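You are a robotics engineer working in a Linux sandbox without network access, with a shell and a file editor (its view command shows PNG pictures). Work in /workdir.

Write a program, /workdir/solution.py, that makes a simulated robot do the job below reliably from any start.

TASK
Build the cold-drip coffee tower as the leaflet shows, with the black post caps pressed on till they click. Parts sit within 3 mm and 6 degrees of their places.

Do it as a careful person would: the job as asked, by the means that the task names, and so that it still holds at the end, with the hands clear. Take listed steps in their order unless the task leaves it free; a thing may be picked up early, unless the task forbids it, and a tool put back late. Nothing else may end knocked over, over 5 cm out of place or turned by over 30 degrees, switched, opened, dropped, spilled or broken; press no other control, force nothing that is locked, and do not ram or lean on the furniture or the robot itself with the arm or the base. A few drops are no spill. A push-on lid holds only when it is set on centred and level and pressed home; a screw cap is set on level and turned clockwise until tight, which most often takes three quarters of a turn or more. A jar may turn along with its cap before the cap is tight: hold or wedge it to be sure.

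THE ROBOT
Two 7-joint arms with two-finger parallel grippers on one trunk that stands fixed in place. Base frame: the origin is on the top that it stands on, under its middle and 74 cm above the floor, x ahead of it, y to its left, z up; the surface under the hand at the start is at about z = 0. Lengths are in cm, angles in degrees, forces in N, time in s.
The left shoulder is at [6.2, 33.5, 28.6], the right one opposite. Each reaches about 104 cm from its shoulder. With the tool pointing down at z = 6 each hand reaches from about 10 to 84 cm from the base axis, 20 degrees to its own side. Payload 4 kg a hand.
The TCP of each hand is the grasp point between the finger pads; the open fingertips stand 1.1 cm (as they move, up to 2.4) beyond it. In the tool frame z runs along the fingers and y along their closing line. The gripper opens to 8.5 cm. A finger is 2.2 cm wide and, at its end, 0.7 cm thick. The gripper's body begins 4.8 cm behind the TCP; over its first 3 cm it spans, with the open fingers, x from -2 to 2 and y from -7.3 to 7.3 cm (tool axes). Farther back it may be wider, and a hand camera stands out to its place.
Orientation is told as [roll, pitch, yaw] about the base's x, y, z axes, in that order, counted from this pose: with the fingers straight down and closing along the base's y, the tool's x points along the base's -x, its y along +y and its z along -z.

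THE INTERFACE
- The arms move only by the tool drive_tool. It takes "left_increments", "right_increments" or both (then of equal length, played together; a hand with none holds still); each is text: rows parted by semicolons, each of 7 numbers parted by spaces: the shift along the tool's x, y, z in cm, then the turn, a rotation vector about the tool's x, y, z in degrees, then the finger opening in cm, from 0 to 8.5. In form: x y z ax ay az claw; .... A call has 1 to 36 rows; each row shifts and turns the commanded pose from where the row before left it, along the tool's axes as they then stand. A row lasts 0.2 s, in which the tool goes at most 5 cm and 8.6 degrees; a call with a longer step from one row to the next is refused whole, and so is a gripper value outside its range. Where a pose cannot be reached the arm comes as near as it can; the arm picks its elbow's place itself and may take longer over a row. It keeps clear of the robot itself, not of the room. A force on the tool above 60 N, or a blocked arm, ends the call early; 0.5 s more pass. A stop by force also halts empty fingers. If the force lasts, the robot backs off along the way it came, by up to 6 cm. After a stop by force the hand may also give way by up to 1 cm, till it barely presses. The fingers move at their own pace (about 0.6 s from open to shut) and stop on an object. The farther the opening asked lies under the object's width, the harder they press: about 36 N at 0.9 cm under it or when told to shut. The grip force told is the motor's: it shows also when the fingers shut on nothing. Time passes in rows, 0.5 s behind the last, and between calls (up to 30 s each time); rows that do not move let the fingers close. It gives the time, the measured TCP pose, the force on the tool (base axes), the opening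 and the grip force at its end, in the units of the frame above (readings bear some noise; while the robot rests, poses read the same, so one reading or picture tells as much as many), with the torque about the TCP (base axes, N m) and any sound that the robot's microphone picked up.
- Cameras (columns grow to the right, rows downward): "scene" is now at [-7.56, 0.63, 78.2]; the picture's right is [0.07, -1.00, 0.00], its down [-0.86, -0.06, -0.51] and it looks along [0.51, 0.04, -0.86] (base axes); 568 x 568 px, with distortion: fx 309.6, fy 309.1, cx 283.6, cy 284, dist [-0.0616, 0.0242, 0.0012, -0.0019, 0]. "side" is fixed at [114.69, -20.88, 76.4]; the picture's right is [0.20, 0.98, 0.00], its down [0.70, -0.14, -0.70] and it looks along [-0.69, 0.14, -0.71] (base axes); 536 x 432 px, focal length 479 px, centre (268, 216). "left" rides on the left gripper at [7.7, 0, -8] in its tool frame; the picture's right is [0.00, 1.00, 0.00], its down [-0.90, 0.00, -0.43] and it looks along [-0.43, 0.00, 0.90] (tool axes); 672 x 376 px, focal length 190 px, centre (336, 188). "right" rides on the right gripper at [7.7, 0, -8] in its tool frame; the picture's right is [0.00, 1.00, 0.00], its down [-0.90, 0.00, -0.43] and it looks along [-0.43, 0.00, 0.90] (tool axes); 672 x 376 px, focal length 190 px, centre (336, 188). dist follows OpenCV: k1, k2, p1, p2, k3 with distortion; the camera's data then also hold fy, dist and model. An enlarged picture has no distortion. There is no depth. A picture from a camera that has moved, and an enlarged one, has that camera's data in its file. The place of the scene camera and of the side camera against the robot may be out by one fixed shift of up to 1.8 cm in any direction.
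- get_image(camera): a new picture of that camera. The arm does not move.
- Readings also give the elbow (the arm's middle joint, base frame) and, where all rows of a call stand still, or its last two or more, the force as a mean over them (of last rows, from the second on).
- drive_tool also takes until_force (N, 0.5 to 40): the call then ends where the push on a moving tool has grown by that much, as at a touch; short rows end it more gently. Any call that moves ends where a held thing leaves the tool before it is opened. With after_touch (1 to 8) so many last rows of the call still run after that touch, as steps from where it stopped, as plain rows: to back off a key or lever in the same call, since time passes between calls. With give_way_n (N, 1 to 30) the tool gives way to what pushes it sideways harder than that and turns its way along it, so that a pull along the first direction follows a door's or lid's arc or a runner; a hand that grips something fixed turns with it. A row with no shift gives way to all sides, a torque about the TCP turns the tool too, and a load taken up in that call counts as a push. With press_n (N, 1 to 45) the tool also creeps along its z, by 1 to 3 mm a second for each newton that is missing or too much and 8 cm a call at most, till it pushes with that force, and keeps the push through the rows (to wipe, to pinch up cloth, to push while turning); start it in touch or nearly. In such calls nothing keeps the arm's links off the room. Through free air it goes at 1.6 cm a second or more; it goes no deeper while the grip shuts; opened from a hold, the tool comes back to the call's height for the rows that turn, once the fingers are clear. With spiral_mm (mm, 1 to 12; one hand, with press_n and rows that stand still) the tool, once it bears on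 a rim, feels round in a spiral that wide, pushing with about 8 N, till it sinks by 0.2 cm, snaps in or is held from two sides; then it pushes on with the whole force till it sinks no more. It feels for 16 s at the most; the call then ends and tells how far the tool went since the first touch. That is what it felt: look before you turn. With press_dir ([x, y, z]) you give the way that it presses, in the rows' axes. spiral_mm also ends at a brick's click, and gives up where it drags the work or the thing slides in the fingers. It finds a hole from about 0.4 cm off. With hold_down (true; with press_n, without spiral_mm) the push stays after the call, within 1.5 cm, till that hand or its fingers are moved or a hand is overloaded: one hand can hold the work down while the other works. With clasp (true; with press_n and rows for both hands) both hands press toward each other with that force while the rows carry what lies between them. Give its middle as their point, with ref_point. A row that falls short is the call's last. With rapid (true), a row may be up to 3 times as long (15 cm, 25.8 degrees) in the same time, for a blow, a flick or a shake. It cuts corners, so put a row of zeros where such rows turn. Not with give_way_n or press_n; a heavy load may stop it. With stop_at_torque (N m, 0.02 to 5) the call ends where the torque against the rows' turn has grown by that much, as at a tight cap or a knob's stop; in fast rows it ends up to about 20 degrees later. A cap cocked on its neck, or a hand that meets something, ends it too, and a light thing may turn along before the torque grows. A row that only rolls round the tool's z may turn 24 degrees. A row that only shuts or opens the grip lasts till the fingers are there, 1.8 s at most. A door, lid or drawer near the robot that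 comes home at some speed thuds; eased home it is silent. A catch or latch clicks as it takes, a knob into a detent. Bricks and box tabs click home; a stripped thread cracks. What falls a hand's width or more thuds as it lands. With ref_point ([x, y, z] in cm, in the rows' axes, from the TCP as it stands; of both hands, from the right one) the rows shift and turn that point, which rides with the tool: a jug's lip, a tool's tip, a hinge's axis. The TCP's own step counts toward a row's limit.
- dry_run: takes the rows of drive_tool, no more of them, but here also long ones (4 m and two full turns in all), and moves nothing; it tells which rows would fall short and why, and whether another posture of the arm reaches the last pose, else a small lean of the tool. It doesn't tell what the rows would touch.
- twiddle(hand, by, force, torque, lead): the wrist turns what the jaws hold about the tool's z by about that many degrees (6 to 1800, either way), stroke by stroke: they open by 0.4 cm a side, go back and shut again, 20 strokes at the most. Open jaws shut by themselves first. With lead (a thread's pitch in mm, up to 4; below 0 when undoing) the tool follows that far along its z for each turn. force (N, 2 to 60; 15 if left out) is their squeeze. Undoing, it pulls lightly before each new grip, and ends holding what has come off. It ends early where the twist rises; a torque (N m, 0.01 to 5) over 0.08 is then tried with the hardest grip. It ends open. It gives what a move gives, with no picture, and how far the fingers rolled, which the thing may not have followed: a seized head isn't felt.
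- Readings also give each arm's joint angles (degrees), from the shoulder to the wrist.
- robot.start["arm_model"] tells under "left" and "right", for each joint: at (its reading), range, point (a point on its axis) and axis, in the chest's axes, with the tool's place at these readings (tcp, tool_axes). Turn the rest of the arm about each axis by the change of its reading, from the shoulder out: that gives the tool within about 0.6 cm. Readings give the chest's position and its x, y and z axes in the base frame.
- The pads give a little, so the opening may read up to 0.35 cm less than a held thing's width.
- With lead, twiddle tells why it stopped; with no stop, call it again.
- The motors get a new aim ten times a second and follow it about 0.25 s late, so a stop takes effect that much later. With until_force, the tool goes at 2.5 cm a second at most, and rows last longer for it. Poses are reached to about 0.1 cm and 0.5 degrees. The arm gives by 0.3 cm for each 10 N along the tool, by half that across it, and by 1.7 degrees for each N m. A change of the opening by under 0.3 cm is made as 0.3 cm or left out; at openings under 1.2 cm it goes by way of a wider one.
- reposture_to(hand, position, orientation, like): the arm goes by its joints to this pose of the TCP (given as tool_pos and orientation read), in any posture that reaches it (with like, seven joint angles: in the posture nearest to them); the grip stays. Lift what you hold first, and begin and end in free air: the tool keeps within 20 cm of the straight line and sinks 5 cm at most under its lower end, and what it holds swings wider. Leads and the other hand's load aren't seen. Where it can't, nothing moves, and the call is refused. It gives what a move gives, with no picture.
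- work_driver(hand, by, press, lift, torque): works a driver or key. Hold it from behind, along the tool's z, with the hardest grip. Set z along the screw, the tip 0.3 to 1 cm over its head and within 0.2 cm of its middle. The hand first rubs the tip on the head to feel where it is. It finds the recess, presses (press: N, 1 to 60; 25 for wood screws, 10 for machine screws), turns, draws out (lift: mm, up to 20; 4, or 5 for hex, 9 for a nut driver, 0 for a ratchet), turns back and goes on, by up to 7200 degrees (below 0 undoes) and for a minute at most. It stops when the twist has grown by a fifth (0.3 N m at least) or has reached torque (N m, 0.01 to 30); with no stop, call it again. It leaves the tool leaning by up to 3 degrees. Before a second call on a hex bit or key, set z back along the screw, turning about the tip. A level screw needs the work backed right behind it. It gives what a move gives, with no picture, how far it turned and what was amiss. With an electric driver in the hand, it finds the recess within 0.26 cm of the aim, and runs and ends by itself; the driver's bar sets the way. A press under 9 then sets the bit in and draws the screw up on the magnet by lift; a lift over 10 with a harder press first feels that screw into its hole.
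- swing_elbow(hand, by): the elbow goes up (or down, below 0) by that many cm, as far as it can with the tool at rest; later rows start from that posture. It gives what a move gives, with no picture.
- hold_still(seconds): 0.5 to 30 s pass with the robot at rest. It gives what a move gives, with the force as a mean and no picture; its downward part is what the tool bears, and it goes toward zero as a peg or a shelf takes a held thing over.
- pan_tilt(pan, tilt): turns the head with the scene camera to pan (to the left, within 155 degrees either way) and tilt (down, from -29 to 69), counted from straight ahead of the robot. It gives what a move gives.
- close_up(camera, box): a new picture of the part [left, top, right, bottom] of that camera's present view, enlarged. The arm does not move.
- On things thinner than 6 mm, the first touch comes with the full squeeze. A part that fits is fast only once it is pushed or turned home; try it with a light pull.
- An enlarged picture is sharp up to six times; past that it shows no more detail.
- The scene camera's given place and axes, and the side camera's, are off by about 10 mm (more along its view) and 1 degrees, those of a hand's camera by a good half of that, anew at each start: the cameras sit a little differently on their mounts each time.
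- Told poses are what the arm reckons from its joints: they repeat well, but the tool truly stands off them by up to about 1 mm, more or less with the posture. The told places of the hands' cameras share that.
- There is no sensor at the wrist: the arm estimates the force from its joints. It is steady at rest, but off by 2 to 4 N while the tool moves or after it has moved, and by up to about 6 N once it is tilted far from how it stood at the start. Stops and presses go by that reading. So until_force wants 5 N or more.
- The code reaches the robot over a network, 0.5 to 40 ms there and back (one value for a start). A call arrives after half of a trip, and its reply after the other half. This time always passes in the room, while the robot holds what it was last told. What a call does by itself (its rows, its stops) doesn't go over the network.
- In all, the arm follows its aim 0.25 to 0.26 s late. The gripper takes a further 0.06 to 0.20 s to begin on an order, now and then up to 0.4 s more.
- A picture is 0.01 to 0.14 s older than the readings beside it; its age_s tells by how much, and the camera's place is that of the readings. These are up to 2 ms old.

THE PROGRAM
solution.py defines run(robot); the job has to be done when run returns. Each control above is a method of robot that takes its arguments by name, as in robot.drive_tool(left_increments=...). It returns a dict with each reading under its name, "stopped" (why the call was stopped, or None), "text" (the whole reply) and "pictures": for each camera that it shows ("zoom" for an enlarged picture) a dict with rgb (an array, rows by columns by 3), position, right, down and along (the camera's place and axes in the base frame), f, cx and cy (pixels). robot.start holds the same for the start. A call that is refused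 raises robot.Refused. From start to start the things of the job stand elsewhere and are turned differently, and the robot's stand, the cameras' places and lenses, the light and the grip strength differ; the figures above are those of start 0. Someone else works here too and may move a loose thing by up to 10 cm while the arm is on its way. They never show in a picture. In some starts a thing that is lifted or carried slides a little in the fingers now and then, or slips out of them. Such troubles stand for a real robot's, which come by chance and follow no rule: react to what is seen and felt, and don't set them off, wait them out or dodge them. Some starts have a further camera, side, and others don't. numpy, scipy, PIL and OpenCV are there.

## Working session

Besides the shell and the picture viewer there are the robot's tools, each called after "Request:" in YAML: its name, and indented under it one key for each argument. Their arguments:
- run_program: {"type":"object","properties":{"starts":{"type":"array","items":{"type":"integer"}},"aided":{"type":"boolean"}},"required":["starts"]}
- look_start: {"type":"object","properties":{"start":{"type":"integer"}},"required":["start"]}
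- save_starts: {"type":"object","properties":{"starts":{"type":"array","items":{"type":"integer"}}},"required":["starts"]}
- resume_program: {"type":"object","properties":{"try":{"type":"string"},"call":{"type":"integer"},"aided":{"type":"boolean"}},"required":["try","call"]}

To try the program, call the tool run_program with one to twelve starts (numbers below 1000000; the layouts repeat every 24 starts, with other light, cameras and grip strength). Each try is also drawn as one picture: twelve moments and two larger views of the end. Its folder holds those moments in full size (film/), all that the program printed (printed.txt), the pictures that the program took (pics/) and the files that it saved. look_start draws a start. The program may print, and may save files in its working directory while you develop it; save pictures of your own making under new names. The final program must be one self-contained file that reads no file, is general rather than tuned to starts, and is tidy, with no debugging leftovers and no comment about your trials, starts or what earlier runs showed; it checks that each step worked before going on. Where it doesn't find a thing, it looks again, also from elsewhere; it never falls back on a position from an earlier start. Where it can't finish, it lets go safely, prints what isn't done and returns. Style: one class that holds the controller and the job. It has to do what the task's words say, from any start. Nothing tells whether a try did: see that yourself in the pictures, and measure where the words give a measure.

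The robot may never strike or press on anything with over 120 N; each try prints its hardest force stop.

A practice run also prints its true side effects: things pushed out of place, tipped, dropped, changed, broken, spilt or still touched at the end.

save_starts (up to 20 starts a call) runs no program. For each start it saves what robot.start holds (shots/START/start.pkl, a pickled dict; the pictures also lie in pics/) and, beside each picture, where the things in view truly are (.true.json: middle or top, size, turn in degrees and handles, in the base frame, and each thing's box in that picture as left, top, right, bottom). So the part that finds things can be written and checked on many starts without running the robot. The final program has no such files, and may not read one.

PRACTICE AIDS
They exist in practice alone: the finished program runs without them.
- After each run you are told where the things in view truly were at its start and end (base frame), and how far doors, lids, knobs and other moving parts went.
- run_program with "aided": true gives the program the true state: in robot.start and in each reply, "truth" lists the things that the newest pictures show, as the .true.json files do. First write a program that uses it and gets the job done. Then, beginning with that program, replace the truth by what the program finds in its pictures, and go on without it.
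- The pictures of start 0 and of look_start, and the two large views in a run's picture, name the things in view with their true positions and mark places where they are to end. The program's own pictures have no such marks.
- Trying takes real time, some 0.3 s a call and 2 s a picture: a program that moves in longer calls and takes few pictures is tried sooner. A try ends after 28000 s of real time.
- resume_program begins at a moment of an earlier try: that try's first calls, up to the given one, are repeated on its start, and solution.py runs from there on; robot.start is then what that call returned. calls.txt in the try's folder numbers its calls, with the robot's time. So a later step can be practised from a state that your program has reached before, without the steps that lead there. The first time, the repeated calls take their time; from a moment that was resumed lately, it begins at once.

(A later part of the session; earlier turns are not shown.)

```bash
cd /workdir; cat src/d_vision.py src/e_search.py
```

```text
# -------------------------------------------------------------- edge matching

DIRECTIONS = 8
RAY_STEPS = np.r_[0.08, 0.14, 0.22, np.arange(0.35, 3, 0.2), np.arange(3, 12, 0.4)]


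def tip_reach(opening):
    """How far the fingertips stand beyond the TCP at this opening."""
    return np.sqrt(5.7 ** 2 - (opening / 2 - 0.5) ** 2) - 3.25


def hand_boxes(opening):
    """Boxes round one half of the hand (y > 0): fingertip, finger, knuckle, palm, wrist, camera."""
    half, tip = opening / 2, tip_reach(opening)
    return np.array([[(-PAD_HALF_WIDTH, half, tip - 0.6), (PAD_HALF_WIDTH, half + 0.9, tip)],
                     [(-PAD_HALF_WIDTH, half, tip - 4.2), (PAD_HALF_WIDTH, half + 1.5, tip - 0.6)],
                     [(-2, half, -7.8), (2, half + 3.1, tip - 4.2)],
                     [(-2, 0, -7.8), (2, 4.5, -4.8)],
                     [(-4.8, 0, -36), (4.8, 4.8, -7.8)],
                     [(2, 0, -13), (11, 7, -6)]])


def hidden(view, points):
    """Which points are behind the camera, the hand or what the hand holds."""
    to_tool = inverse(view.tool)
    eye = place(to_tool, view.eye)
    way = place(to_tool, points) - eye
    boxes = hand_boxes(view.opening)[:4] + [[-0.1], [0.1]]
    boxes = np.vstack([boxes, boxes * (1, -1, 1)])
    hits = (boxes[:, :, None] - eye) / np.where(np.abs(way) < 1e-6, 1e-6, way)
    enter, leave = hits.min(1).max(2), hits.max(1).min(2)
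    covered = ((enter < leave) & (enter < 1) & (leave > 0)).any(0)
    if view.load is not None:
        covered |= cKDTree(unit(view.load - eye)).query(unit(way))[0] < 0.03
    return covered | ((points - view.eye) @ view.axes[2] < 2)


def outline(shape, eye):
    """Points and tangents of the edges that show from an eye in the part's own frame."""
    if shape.flanks is None:
        return shape.edges
    facing = np.einsum("nkd,nd->nk", shape.faces, eye - shape.edges[:, :3]) > 0
    edges = [shape.edges[shape.creased | (facing[:, 0] != facing[:, 1])]]
    radius, height, out, up = shape.flanks.T
    cos = (radius - up / out * (eye[2] - height)) / max(np.hypot(*eye[:2]), 1e-3)
    for side in (1, -1):
        a = np.arctan2(eye[1], eye[0]) + side * np.arccos(np.clip(cos, -1, 1))
        edges.append(np.c_[radius * np.cos(a), radius * np.sin(a), height,
                           -up * np.cos(a), -up * np.sin(a), out][np.abs(cos) < 0.97])
    edges = np.vstack(edges)
    return edges if shape.glass else edges[~behind_solid(shape, edges[:, :3], eye)]


def behind_solid(shape, points, eye):
    """Which of its own points a turned part hides from the eye."""
    rays = points[:, None] + unit(eye - points)[:, None] * RAY_STEPS[:, None]
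    rows = np.round(rays[..., 2] / SECTION_CELL).astype(int).clip(-1, 799)
    columns = np.round(np.hypot(rays[..., 0], rays[..., 1]) / SECTION_CELL).astype(int)
    return shape.section[rows, columns.clip(1, 199)].any(1)


def visible_edges(shape, pose, view):
    """Points and tangents, in the base frame, of the edges a view should show."""
    edges = outline(shape, place(inverse(pose), view.eye))
    points, tangents = place(pose, edges[:, :3]), edges[:, 3:] @ pose[:3, :3].T
    shown = ~hidden(view, points) & inside(view, project(view, points))
    return points[shown], tangents[shown]


def share_shown(part, view):
    return (len(visible_edges(part.shape, part.pose, view)[0])
            / len(outline(part.shape, place(inverse(part.pose), view.eye))))


def project(view, points):
    local = (points - view.eye) @ view.axes.T
    return view.centre + view.f * local[..., :2] / local[..., 2:]


def inside(view, pixels):
    return np.all((pixels > 2) & (pixels < view.size - 3), -1)


def sample(image, pixels):
    pixels = pixels.astype(np.float32)
    return cv2.remap(image, pixels[..., 0], pixels[..., 1], cv2.INTER_LINEAR,
                     borderMode=cv2.BORDER_REPLICATE)


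def probe_edges(shape, pose, view, reach):
    """The picture's edges along short scans across each expected edge."""
    points, tangents = visible_edges(shape, pose, view)
    if len(points) < 8:
        return None
    pixels = project(view, points)
    along = unit(project(view, points + 0.01 * tangents) - pixels)
    across = along[:, ::-1] * (1, -1)
    depth = (points - view.eye) @ view.axes[2]
    scale = view.f / np.median(depth)
    steps = span(np.clip(reach * scale, 3, 70) + 2, 1.0)
    scans = pixels[:, None] + steps[:, None] * across[:, None]
    before, on, after = (sample(view.image, scans + k * along[:, None]) for k in (-2, 0, 2))
    mean = (before + on + after) / 3
    slope = np.linalg.norm(mean[:, 2:] - mean[:, :-2], axis=2) / 2
    askew = np.linalg.norm(after - before, axis=2)[:, 2:-2] / 4
    left, mid, right = slope[:, :-2], slope[:, 1:-1], slope[:, 2:]
    contrast = np.maximum(mid - 1.5 * askew - view.grain, 0) * ((mid > left) & (mid >= right))
    offsets = steps[2:-2] + np.clip((left - right) / np.minimum(left - 2 * mid + right, -1e-6) / 2, -1, 1)
    lean = ((pixels - view.centre) * across).sum(1) / view.f
    gain = np.c_[across, -lean] @ view.axes * (view.f / depth)[:, None]
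    return Record(points=points, gain=gain, offsets=offsets, scale=scale,
                  strength=contrast / (contrast + view.grain + 0.5))


def support(shape, pose, views):
    """The share of a part's expected edges that the pictures show at this pose."""
    shares, counts = [], []
    for view in views:
        probe = probe_edges(shape, pose, view, 0.15)
        if probe:
            near = np.exp(-0.5 * (probe.offsets / max(1.0, 0.05 * probe.scale)) ** 2)
            shares.append((probe.strength * near).max(1).sum())
            counts.append(len(probe.points))
    return sum(shares) / (sum(counts) + 10)


def fit(shape, pose, views, doubt, reach, axes=np.eye(3), calibrate=False):
    """Refine a pose against the edges in the views.

    doubt holds the prior spread of the shifts and turns along the given axes,
    and reach is how far off an edge may lie at first. With calibrate, the
    mount of the views' camera is refined too, and the views are corrected.
    """
    doubt = np.r_[doubt[:3], np.radians(doubt[3:])]
    if calibrate:
        doubt = np.r_[doubt, [0.8] * 3, np.radians([1.0] * 3)]
    total = np.zeros(len(doubt))
    for reach in np.geomspace(reach, 0.1, 3 + int(np.log2(max(reach / 0.1, 1)) * 1.5)):
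        pivot = place(pose, shape.middle)
        probes = []
        for view in views:
            probe = probe_edges(shape, pose, view, reach)
            if probe:
                columns = [probe.gain @ axes, np.cross(probe.points - pivot, probe.gain) @ axes]
                if calibrate:
                    columns += [-probe.gain @ view.axes.T,
                                -np.cross(probe.points - view.eye, probe.gain) @ view.axes.T]
                probe.slopes = np.hstack(columns)
                probes.append(probe)
        step = np.zeros(len(doubt))
        for narrowing in (0.6, 0.5, 0.4, 0.3):
            matrix, pull = np.diag(doubt ** -2.0), -total / doubt ** 2
            for probe in probes:
                width = max(1.0, narrowing * reach * probe.scale)
                miss = probe.offsets - (probe.slopes @ step)[:, None]
                votes = probe.strength * np.exp(-0.5 * (miss / width) ** 2)
                weight = 0.3 / width ** 2 / (votes.sum(1) + 0.2)
                matrix += probe.slopes.T @ (probe.slopes * (weight * votes.sum(1))[:, None])
                pull += probe.slopes.T @ (weight * (votes * probe.offsets).sum(1))
            step = np.linalg.solve(matrix, pull)
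        total += step
        rotation = turn(np.degrees(axes @ step[3:6])) @ pose[:3, :3]
        pose = frame(pivot + axes @ step[:3] - rotation @ shape.middle, rotation)
        for view in views if calibrate else ():
            view.eye = view.eye + step[6:9] @ view.axes
            view.axes = turn(np.degrees(step[9:])).T @ view.axes
    return pose


def make_view(camera, f, centre, size, tool, opening, load=None):
    """A camera at a pose, on a hand that may hold a load (its skin in the tool's frame)."""
    return Record(eye=camera[:3, 3], axes=camera[:3, :3].T, f=f, centre=np.subtract(centre, 0.5),
                  size=np.array(size), tool=tool, opening=opening, load=load)


def with_picture(view, rgb, distance):
    """The view with its picture of things about that far away."""
    image = cv2.GaussianBlur(rgb.astype(np.float32), (0, 0), 0.9)
    slope = np.linalg.norm(image[::3, 2:] - image[::3, :-2], axis=2) / 2
    return Record(**vars(view), image=image, grain=np.percentile(slope, 35), distance=distance, directions=None)


# ------------------------------------------------------------------ searching

SEARCH_CELL = 0.35
SEARCH_TILE = 36
TEMPLATE_POINTS = 56
SPOT_RINGS = np.vstack([arc(radius, TRAY_TOP / 2, gap=0.5)[:, :3] for radius in np.arange(0.5, 8.1, 0.5)])


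def direction_maps(view):
    """For each edge direction, how clearly such an edge runs near each pixel."""
    if view.directions is None:
        cos, sin = 0, 0
        for channel in cv2.split(view.image):
            dx, dy = (cv2.Sobel(channel, -1, *order, scale=1 / 8) for order in ((1, 0), (0, 1)))
            cos += cv2.GaussianBlur(dx * dx - dy * dy, (0, 0), 1)
            sin += cv2.GaussianBlur(2 * dx * dy, (0, 0), 1)
        energy = np.hypot(cos, sin) + 1e-6
        contrast = np.maximum(np.sqrt(energy) - 1.5 * view.grain, 0)
        strength = contrast / (contrast + view.grain + 1)
        size = 2 * round(0.1 * view.f / view.distance) + 1
        maps = []
        for a in np.arange(DIRECTIONS) * 2 * np.pi / DIRECTIONS:
            agreement = np.maximum(-(cos * float(np.cos(a)) + sin * float(np.sin(a))) / energy, 0)
            spread = cv2.dilate(strength * agreement ** 3, np.ones((size, size), np.uint8))
            maps.append(cv2.convertScaleAbs(cv2.GaussianBlur(spread, (0, 0), size / 2), alpha=127))
        offset = 128 - (sum(maps, np.int16([0])) // DIRECTIONS).astype(np.uint8)
        view.directions = [np.dstack(maps[k:k + 4]) + offset[..., None] for k in range(0, DIRECTIONS, 4)]
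    return view.directions


def edge_volume(view, corner, cells):
    """The direction maps as they fall on a block of cells: direction, z, y, x."""
    lens = np.array([[view.f, 0, view.centre[0]], [0, view.f, view.centre[1]], [0, 0, 1]]) @ view.axes
    volume = np.empty((DIRECTIONS, *cells[::-1]), np.uint8)
    for k in range(cells[2]):
        plane = lens @ np.c_[X * SEARCH_CELL, Y * SEARCH_CELL, corner + k * SEARCH_CELL * Z - view.eye]
        layers = [cv2.warpPerspective(maps, plane, tuple(cells[:2]), flags=cv2.WARP_INVERSE_MAP, borderValue=(128,) * 4)
                  for maps in direction_maps(view)]
        volume[:, k] = np.dstack(layers).transpose(2, 0, 1)
    return volume


def template(shape, slant):
    """A fixed number of the edges that show from a slant of so many degrees off the axis."""
    if slant not in shape.templates:
        edges = outline(shape, shape.middle + 40 * turn(Y * slant) @ Z)
        shape.templates[slant] = edges[np.linspace(0, len(edges) - 1, TEMPLATE_POINTS).astype(int)]
    return shape.templates[slant]


def posed_templates(shape, stances, centre, view):
    """Points about the part's middle and their picture directions, for each stance."""
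    rotations = stances[:, :3, :3]
    middles = centre + (stances[:, :3, 3] + rotations @ shape.middle) * Z
    sights = unit(np.einsum("sij,si->sj", rotations, view.eye - middles))
    if shape.flanks is not None:
        facing = Rotation.from_rotvec(np.arctan2(sights[:, 1], sights[:, 0])[:, None] * Z)
        rotations = rotations @ facing.as_matrix()
    edges = np.array([template(shape, 5 * round(a / 5)) for a in np.degrees(np.arccos(sights[:, 2]))])
    points = middles[:, None] + (edges[..., :3] - shape.middle) @ rotations.transpose(0, 2, 1)
    along = project(view, points + 0.01 * edges[..., 3:] @ rotations.transpose(0, 2, 1)) - project(view, points)
    directions = np.round(np.arctan2(along[..., 1], along[..., 0]) / np.pi * DIRECTIONS).astype(int)
    return points, directions % DIRECTIONS


def search(shape, stances, views, low, high, count):
    """The likeliest poses of a part whose middle lies between two corners."""
    tile = min(SEARCH_TILE, int(np.max(np.subtract(high, low)) / SEARCH_CELL) + 1)
    tiles = np.ceil(np.subtract(high, low) / SEARCH_CELL / tile).astype(int)
    margin = int(np.linalg.norm(shape.skin - shape.middle, axis=1).max() / SEARCH_CELL) + 2
    heights = np.array([place(stance, shape.skin)[:, 2] for stance in stances])
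    corner = np.r_[np.subtract(low, margin * SEARCH_CELL), heights.min() - SEARCH_CELL]
    cells = np.r_[tiles * tile + 2 * margin, int(np.ptp(heights) / SEARCH_CELL) + 3]
    scores = np.zeros((len(stances), *(tiles[::-1] * tile)), np.int16)
    for view in views:
        windows = sliding_window_view(edge_volume(view, corner, cells), (tile, tile), (2, 3))
        for x, y in grid(*(np.arange(n) * tile for n in tiles)):
            centre = np.r_[low + (np.array([x, y]) + tile // 2) * SEARCH_CELL, 0]
            points, directions = posed_templates(shape, stances, centre, view)
            if ((points - view.eye) @ view.axes[2]).min() < 2:
                continue
            i, j, k = np.round((points - corner) / SEARCH_CELL).astype(int).transpose(2, 0, 1)
            block = windows[directions, k.clip(0, cells[2] - 1), j - tile // 2, i - tile // 2]
            scores[:, y:y + tile, x:x + tile] += (block.sum(1, dtype=np.int16) - 128 * TEMPLATE_POINTS) // 4
        del windows
    best = scores.max(0).astype(np.float32)
    peaks = np.argwhere(best == cv2.dilate(best, np.ones((5, 5), np.uint8)))
    ranked = []
    for y, x in peaks[np.argsort(-best[tuple(peaks.T)])[:12 * count]]:
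        stance = stances[scores[:, y, x].argmax()]
        middle = low + np.array([x, y]) * SEARCH_CELL
        pose = shifted(stance, np.r_[middle - place(stance, shape.middle)[:2], 0])
        ranked.append((best[y, x] * (0.3 + tint_match(shape, pose, views)), pose))
    return [pose for _, pose in sorted(ranked, key=lambda entry: -entry[0])[:count]]


def sunk(shape, pose):
    """Whether a part at this pose would be partly inside the table."""
    return place(pose, shape.skin)[:, 2].min() < -0.45


def tint_match(shape, pose, views):
    """How well the colour at this pose suits the part, from 0 to 1."""
    tints, core = [], place(pose, shape.core)
    for view in views:
        pixels = project(view, core)
        shown = inside(view, pixels) & ~hidden(view, core)
        if shown.sum() > 2:
            red, green, blue = np.median(sample(view.image, pixels[None, shown])[0], 0) + 4
            tints.append(np.log([red / green, blue / green]))
    miss = np.linalg.norm(np.median(tints, 0) - shape.tint) if tints else 0
    return np.exp(-0.5 * (max(miss - 0.1, 0) / 0.2) ** 2)


def likeness(shape, pose, views):
    """How well the pictures bear out this part at this pose, by its edges and its tint."""
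    return support(shape, pose, views) * (0.3 + 0.7 * tint_match(shape, pose, views))


def find(shape, stances, views, low, high, count):
    """Candidates for a part between two corners, the best first."""
    poses = [fit(shape, pose, views, (0.5, 0.5, 0.5, 6, 6, 6), 0.45)
             for pose in search(shape, stances, views, np.asarray(low), high, count)]
    found = [Record(shape=shape, pose=pose, score=likeness(shape, pose, views), handy=False) for pose in poses]
    return sorted(found, key=lambda part: -part.score)


def same_thing(part, other):
    """Whether a candidate is just the edges of a part that is known already."""
    gaps = cKDTree(place(other.pose, other.shape.skin)).query(place(part.pose, part.shape.edges[:, :3]))[0]
    apart = np.linalg.norm(place(part.pose, part.shape.middle) - place(other.pose, other.shape.middle))
    return np.mean(gaps < 0.5) > 0.45 or apart < 1.5


def resting(shape, rotation, floor):
    return frame(Z * (floor - (shape.skin @ rotation[2]).min()), rotation)


def stable_tilts(shape):
    """The tilts at which a turned part lies still on a flat top."""
    rise = np.array([place(resting(shape, turn(X * tilt), 0), shape.middle)[2] for tilt in range(181)])
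    return [tilt for tilt in range(35, 181) if rise[tilt] == rise[tilt - 8:tilt + 8].min()]


def upright_stances(shape, floors):
    """The ways in which a part may stand on floors of these heights, or in a holder there."""
    yaws = np.arange(0, 360 / shape.folds, 35 / shape.radius) if shape.folds else [0]
    return np.array([resting(shape, turn(Z * yaw), floor + rise)
                     for floor in floors for rise in shape.rises for yaw in yaws])


def tipped_stances(shape, floors):
    """The ways in which a part may lie on these floors, or lean on an edge."""
    tilts = (12,) if shape.folds else {90, *stable_tilts(shape), *[14, 27] * bool(shape.radius > 1.5)}
    stances = []
    for tilt in tilts:
        count = int(np.sin(np.radians(tilt)) * max(5 * np.hypot(shape.height / 2, shape.radius), 16)) + 1
        stances += [resting(shape, turn(heading(360 * k / count) * tilt) @ stance[:3, :3], floor)
                    for k in range(count) for floor in (floors[:1] if tilt < 30 else floors)
                    for stance in upright_stances(shape, [0])[::len(shape.rises)]]
    return np.array(stances)


def find_anyhow(shape, floors, views, low, high, count):
    """Candidates for a part that stands or, less likely, lies between two corners."""
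    tipped = find(shape, tipped_stances(shape, floors), views, low, high, count)
    return find(shape, upright_stances(shape, floors), views, low, high, count) + tipped


def bare_radius(view, spot):
    """How far round a spot on the table a picture shows no edges."""
    points = spot + SPOT_RINGS
    pixels = project(view, points)
    strength = np.hstack([sample(maps, pixels[None])[0] for maps in direction_maps(view)]).max(1)
    flaws = (strength > 128 + 30) | ~inside(view, pixels) | hidden(view, points)
    return np.hypot(*SPOT_RINGS[np.cumsum(flaws) <= 2][-1, :2])


def bare_spots(views, landmarks):
    """Spots on the table, between things that stand on it, each with the radius that is bare round it."""
    spots = grid(np.arange(16, 70, 2.0), span(55, 2), [0])
    spots = spots[Delaunay(np.array(landmarks)[:, :2]).find_simplex(spots[:, :2]) >= 0]
    return spots, np.array([max(bare_radius(view, spot) for view in views) for spot in spots])


def rests_at(shape, spot):
    """Poses in which a part could be left at a spot: standing, if it can, or lying."""
    tilts = [] if shape.folds else [tilt for tilt in stable_tilts(shape) if tilt < 120]
    rotations = [np.eye(3)] if shape.steady else []
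    rotations += [turn(Z * yaw) @ turn(X * tilt) for tilt in tilts for yaw in range(0, 360, 45)]
    stances = [resting(shape, rotation, TRAY_TOP) for rotation in rotations]
    return [shifted(stance, (spot - place(stance, shape.middle)) * (1, 1, 0)) for stance in stances]
```

```bash
cd /workdir; cat src/f_planning.py
```

```text
# ------------------------------------------------------------------- planning

UPPER_ARM, FOREARM, HAND_LENGTH = 42.08, 31.43, 30.95
WRIST = 4
CARRY_HEIGHT = 10
COST_LIMIT = 40
LEAST_ROOM, FAR = 0.08, 4
SPINS = np.array([frame(rotation=turn(Z * spin)) for spin in range(0, 360, 15)])
WANTED_ROOM = np.array([0.7, 1.0, 2.0, 2.0, 3.0, 3.0])


def posture(shoulder, tools):
    """The arm at poses of the tool, elbow up: its margin to the joints' limits and its wrist's roll."""
    x, y, fingers, position = np.moveaxis(tools[..., :3, :], -1, 0)
    wrist = position - HAND_LENGTH * fingers - shoulder
    stretch, side = np.linalg.norm(wrist, axis=-1), unit(np.cross(Z, wrist))
    along = ((UPPER_ARM ** 2 + stretch ** 2 - FOREARM ** 2) / (2 * stretch))[..., None]
    elbow = along * unit(wrist) + np.sqrt((UPPER_ARM ** 2 - along ** 2).clip(0)) * np.cross(unit(wrist), side)
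    bend, hinge = angle_between(wrist - elbow, fingers), unit(np.cross(wrist - elbow, fingers))
    roll = np.degrees(np.arctan2(-dot(hinge, x), -dot(hinge, y)))
    return np.min([115 - bend, bend - 12, 125 - angle_between(hinge, side), 168 - abs(roll),
                   4 * (72.5 - stretch), 4 * (stretch - 26), 2 * (wrist[..., 0] + 12)], 0), roll


def strain(shoulder, tools):
    """A cost that grows toward the arm's limits."""
    margin, roll = posture(shoulder, tools)
    return np.where(margin < 0, np.inf, ((20 - margin).clip(0) / 12) ** 2 + 0.3 * (roll / 120) ** 2)


def gaps_to_hand(points, opening):
    """How far each of the hand's boxes stays from points in the tool's frame, up to FAR."""
    boxes = hand_boxes(opening)
    points = np.c_[points[:, 0], np.abs(points[:, 1]), points[:, 2]]
    points = points[np.all((points > boxes.min((0, 1)) - FAR) & (points < boxes.max((0, 1)) + FAR), 1)]
    gaps = [np.maximum(low - points, points - high).clip(0) for low, high in boxes]
    gaps[WRIST][:, :2] = (np.hypot(*points[:, :2].T) - boxes[WRIST, 1, 0]).clip(0)[:, None] * (1, 0)
    return np.sqrt([np.einsum("nd,nd->n", gap, gap).min(initial=FAR ** 2) for gap in gaps])


def gaps_to_floor(tool, opening, floor):
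    up = tool[2, :3] * (1, -np.sign(tool[2, 1]), 1)
    return tool[2, 3] + (hand_boxes(opening) * up).min(1).sum(1) - floor


def clearance(tool, opening, obstacles, floor, load=None):
    """How far the hand and its load stay from the obstacles and the floor."""
    local = place(inverse(tool), obstacles)
    gaps = [*gaps_to_hand(local, opening), *gaps_to_floor(tool, opening, floor)]
    if load is not None:
        near = local[np.all((local > load.min(0) - FAR) & (local < load.max(0) + FAR), 1)]
        gaps += [cKDTree(load).query(near)[0].min(initial=FAR), place(tool, load)[:, 2].min() - floor]
    return min(gaps)


def crowding(tool, grip, obstacles, floor):
    """A cost that grows as the hand, open or shut, comes near things."""
    gaps = np.minimum(*(gaps_to_floor(tool, opening, floor) for opening in (grip.width, grip.opening)))
    if gaps.min() > LEAST_ROOM:
        local = place(inverse(tool), obstacles)
        gaps = np.min([gaps, gaps_to_hand(local, grip.opening), gaps_to_hand(local, grip.width)], 0)
    return 2 * ((1 - gaps / WANTED_ROOM).clip(0) ** 2).sum() if gaps.min() > LEAST_ROOM else np.inf


def grips(shape):
    """Ways to hold a part, the best first, each with the tool's pose in the part's frame.

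    At each handle the fingers may be pitched off the part's axis, bite less deep, or stand aside.
    """
    pitches, flips, per_degree = (span(15, 5), (0, 180), 0.4) if shape.folds else (span(165, 15), (0,), 0.08)
    for rank, handle in enumerate([] if shape.grips else shape.handles):
        across = turn(Z * (bearing(handle.point) - 90)) @ FINGERS_DOWN
        opening = min(handle.width + 2 * handle.room, 8.5)
        for pitch, flip, bite, aside in grid(pitches, flips, np.arange(handle.bite, 0.1, -0.2)[:3], (0, 0.6, -0.6)):
            rotation = across @ turn(Y * pitch) @ turn(Z * flip)
            tool = frame(handle.point + rotation @ (aside, 0, bite - tip_reach(handle.width)), rotation)
            skin = place(inverse(tool), shape.skin)
            fits = shape.folds or all(gaps_to_hand(skin, width).all() for width in (handle.width + 0.3, opening))
            if fits and (abs(pitch) > 15 or not aside):
                cost = 2 * rank + per_degree * abs(pitch) + 2 * abs(aside) + 5 * (1 - bite / handle.bite)
                shape.grips.append(Record(tool=tool, cost=cost, width=handle.width, opening=opening))
    return sorted(shape.grips, key=lambda grip: grip.cost)


def spins(shape, pose):
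    """The poses that look alike for a part; the first has its x axis along its slope."""
    if shape.folds:
        return pose @ SPINS[::len(SPINS) // shape.folds]
    return pose @ frame(rotation=turn(Z * bearing(pose[2, :2]))) @ SPINS


def wariness(tool, failures):
    """A cost for coming back to poses at which the hand has failed."""
    gaps = [inverse(failure) @ tool for failure in failures]
    return sum(6 * np.exp(-gap[:3, 3] @ gap[:3, 3] / 9 - 3 * (3 - np.trace(gap[:3, :3]))) for gap in gaps)


def best_hold(hand, shape, pose, grip, obstacles, budget=COST_LIMIT):
    """The cheapest pose of the tool that has this grip on a part at a pose: its cost and the pose, or None."""
    floor = min(place(pose, shape.skin)[:, 2].min(), TRAY_TOP)
    tools, best = spins(shape, pose) @ grip.tool, None
    costs = (angle_between(tools[:, :3, 2], -Z) / 35) ** 2
    costs += strain(hand.shoulder, tools) + strain(hand.shoulder, frame(5 * Z) @ tools)
    for k in np.argsort(costs):
        if costs[k] < budget:
            cost = costs[k] + crowding(tools[k], grip, obstacles, floor) + wariness(tools[k], hand.failures)
            if cost < budget:
                budget, best = cost, tools[k]
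    return budget, best


def takes(hand, part, obstacles):
    """The ways in which a hand can take a part where it is, in the order of their grips."""
    for grip in grips(part.shape):
        cost, tool = best_hold(hand, part.shape, part.pose, grip, obstacles)
        if tool is not None:
            yield Record(hand=hand, part=part, grip=grip, take=tool, cost=grip.cost + cost)


def plan_transfer(ways, target, obstacles, budget=COST_LIMIT):
    """The best of the ways to take a part that also lets it be left at a pose, or None."""
    plan = None
    for way in ways:
        if way.grip.cost >= budget:
            break
        if way.cost < budget:
            cost, put = best_hold(way.hand, way.part.shape, target, way.grip, obstacles, budget - way.cost)
            if put is not None:
                budget = way.cost + cost
                plan = Record(**{**vars(way), "cost": budget}, target=target)
    return plan


def backed_off(tool, part, grip):
    """The tool drawn back along its fingers till they are clear of the part between them."""
    skin = place(inverse(tool) @ part.pose, part.shape.skin)
    nearest = skin[np.abs(skin[:, 0]) < 4, 2].min(initial=0)
    return tool @ frame(Z * (nearest - tip_reach(grip.width) - 1.5))


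def aligned(shape, pose, like):
    """The pose of a part that looks like the given one and is turned most like another."""
    twist = bearing((inverse(pose) @ like)[:3, 0])
    return pose @ frame(rotation=turn(Z * (120 * round(twist / 120) if shape.folds else twist)))


def sweep(shoulder, start, goal, long_way):
    """Tool poses on an arc round the shoulder, turning the short or the long way round."""
    ends = []
    for tool in (start, goal):
        tilt, out = turn_onto(-Z, tool[:3, 2]), tool[:3, 3] - shoulder
        ends.append(np.r_[bearing(out), np.hypot(*out[:2]), out[2], turn_of(tilt),
                          bearing(-tilt.T @ tool[:3, 0])])
    way = ends[1] - ends[0]
    way[6] = wrap(way[6]) - long_way * np.copysign(360, wrap(way[6]))
    count = int(max(np.linalg.norm(goal[:3, 3] - start[:3, 3]) / 3.3, np.abs(way[3:]).max() / 14)) + 1
    return [frame(shoulder + heading(at[0]) * at[1] + at[2] * Z, turn(at[3:6]) @ turn(Z * at[6]) @ FINGERS_DOWN)
            for at in ends[0] + np.linspace(0, 1, count + 1)[:, None] * way]


def plan_route(shoulder, start, goal, opening, obstacles, load):
    """Tool poses that lead up, across and down to the goal, or None."""
    def room(tool):
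        return clearance(tool, opening, obstacles, floor, load)

    def lifted(tool, level):
        for rise in np.arange(max(level - tool[2, 3], 0), 0, -1.0):
            if posture(shoulder, shifted(tool, rise * Z))[0] > 2:
                return shifted(tool, rise * Z)
        return tool

    floor = CARRY_HEIGHT - 3 if np.linalg.norm((goal - start)[:2, 3]) > 20 else TRAY_TOP
    best, best_room = None, 0.5
    for level in (0, *np.arange(min(start[2, 3], goal[2, 3]) + 3, 56, 3)):
        for long_way in (0, 1):
            poses = [lifted(tool, level) for tool in sweep(shoulder, start, goal, long_way)]
            margins, rolls = posture(shoulder, np.array(poses))
            if margins[1:].min() >= 0 and np.abs(np.diff(rolls)).max() < 70:
                least = min(map(room, poses))
                if least > best_room + 0.2:
                    best, best_room = poses + [goal], least
                break
        if best_room > 2.5:
            break
    return best
```

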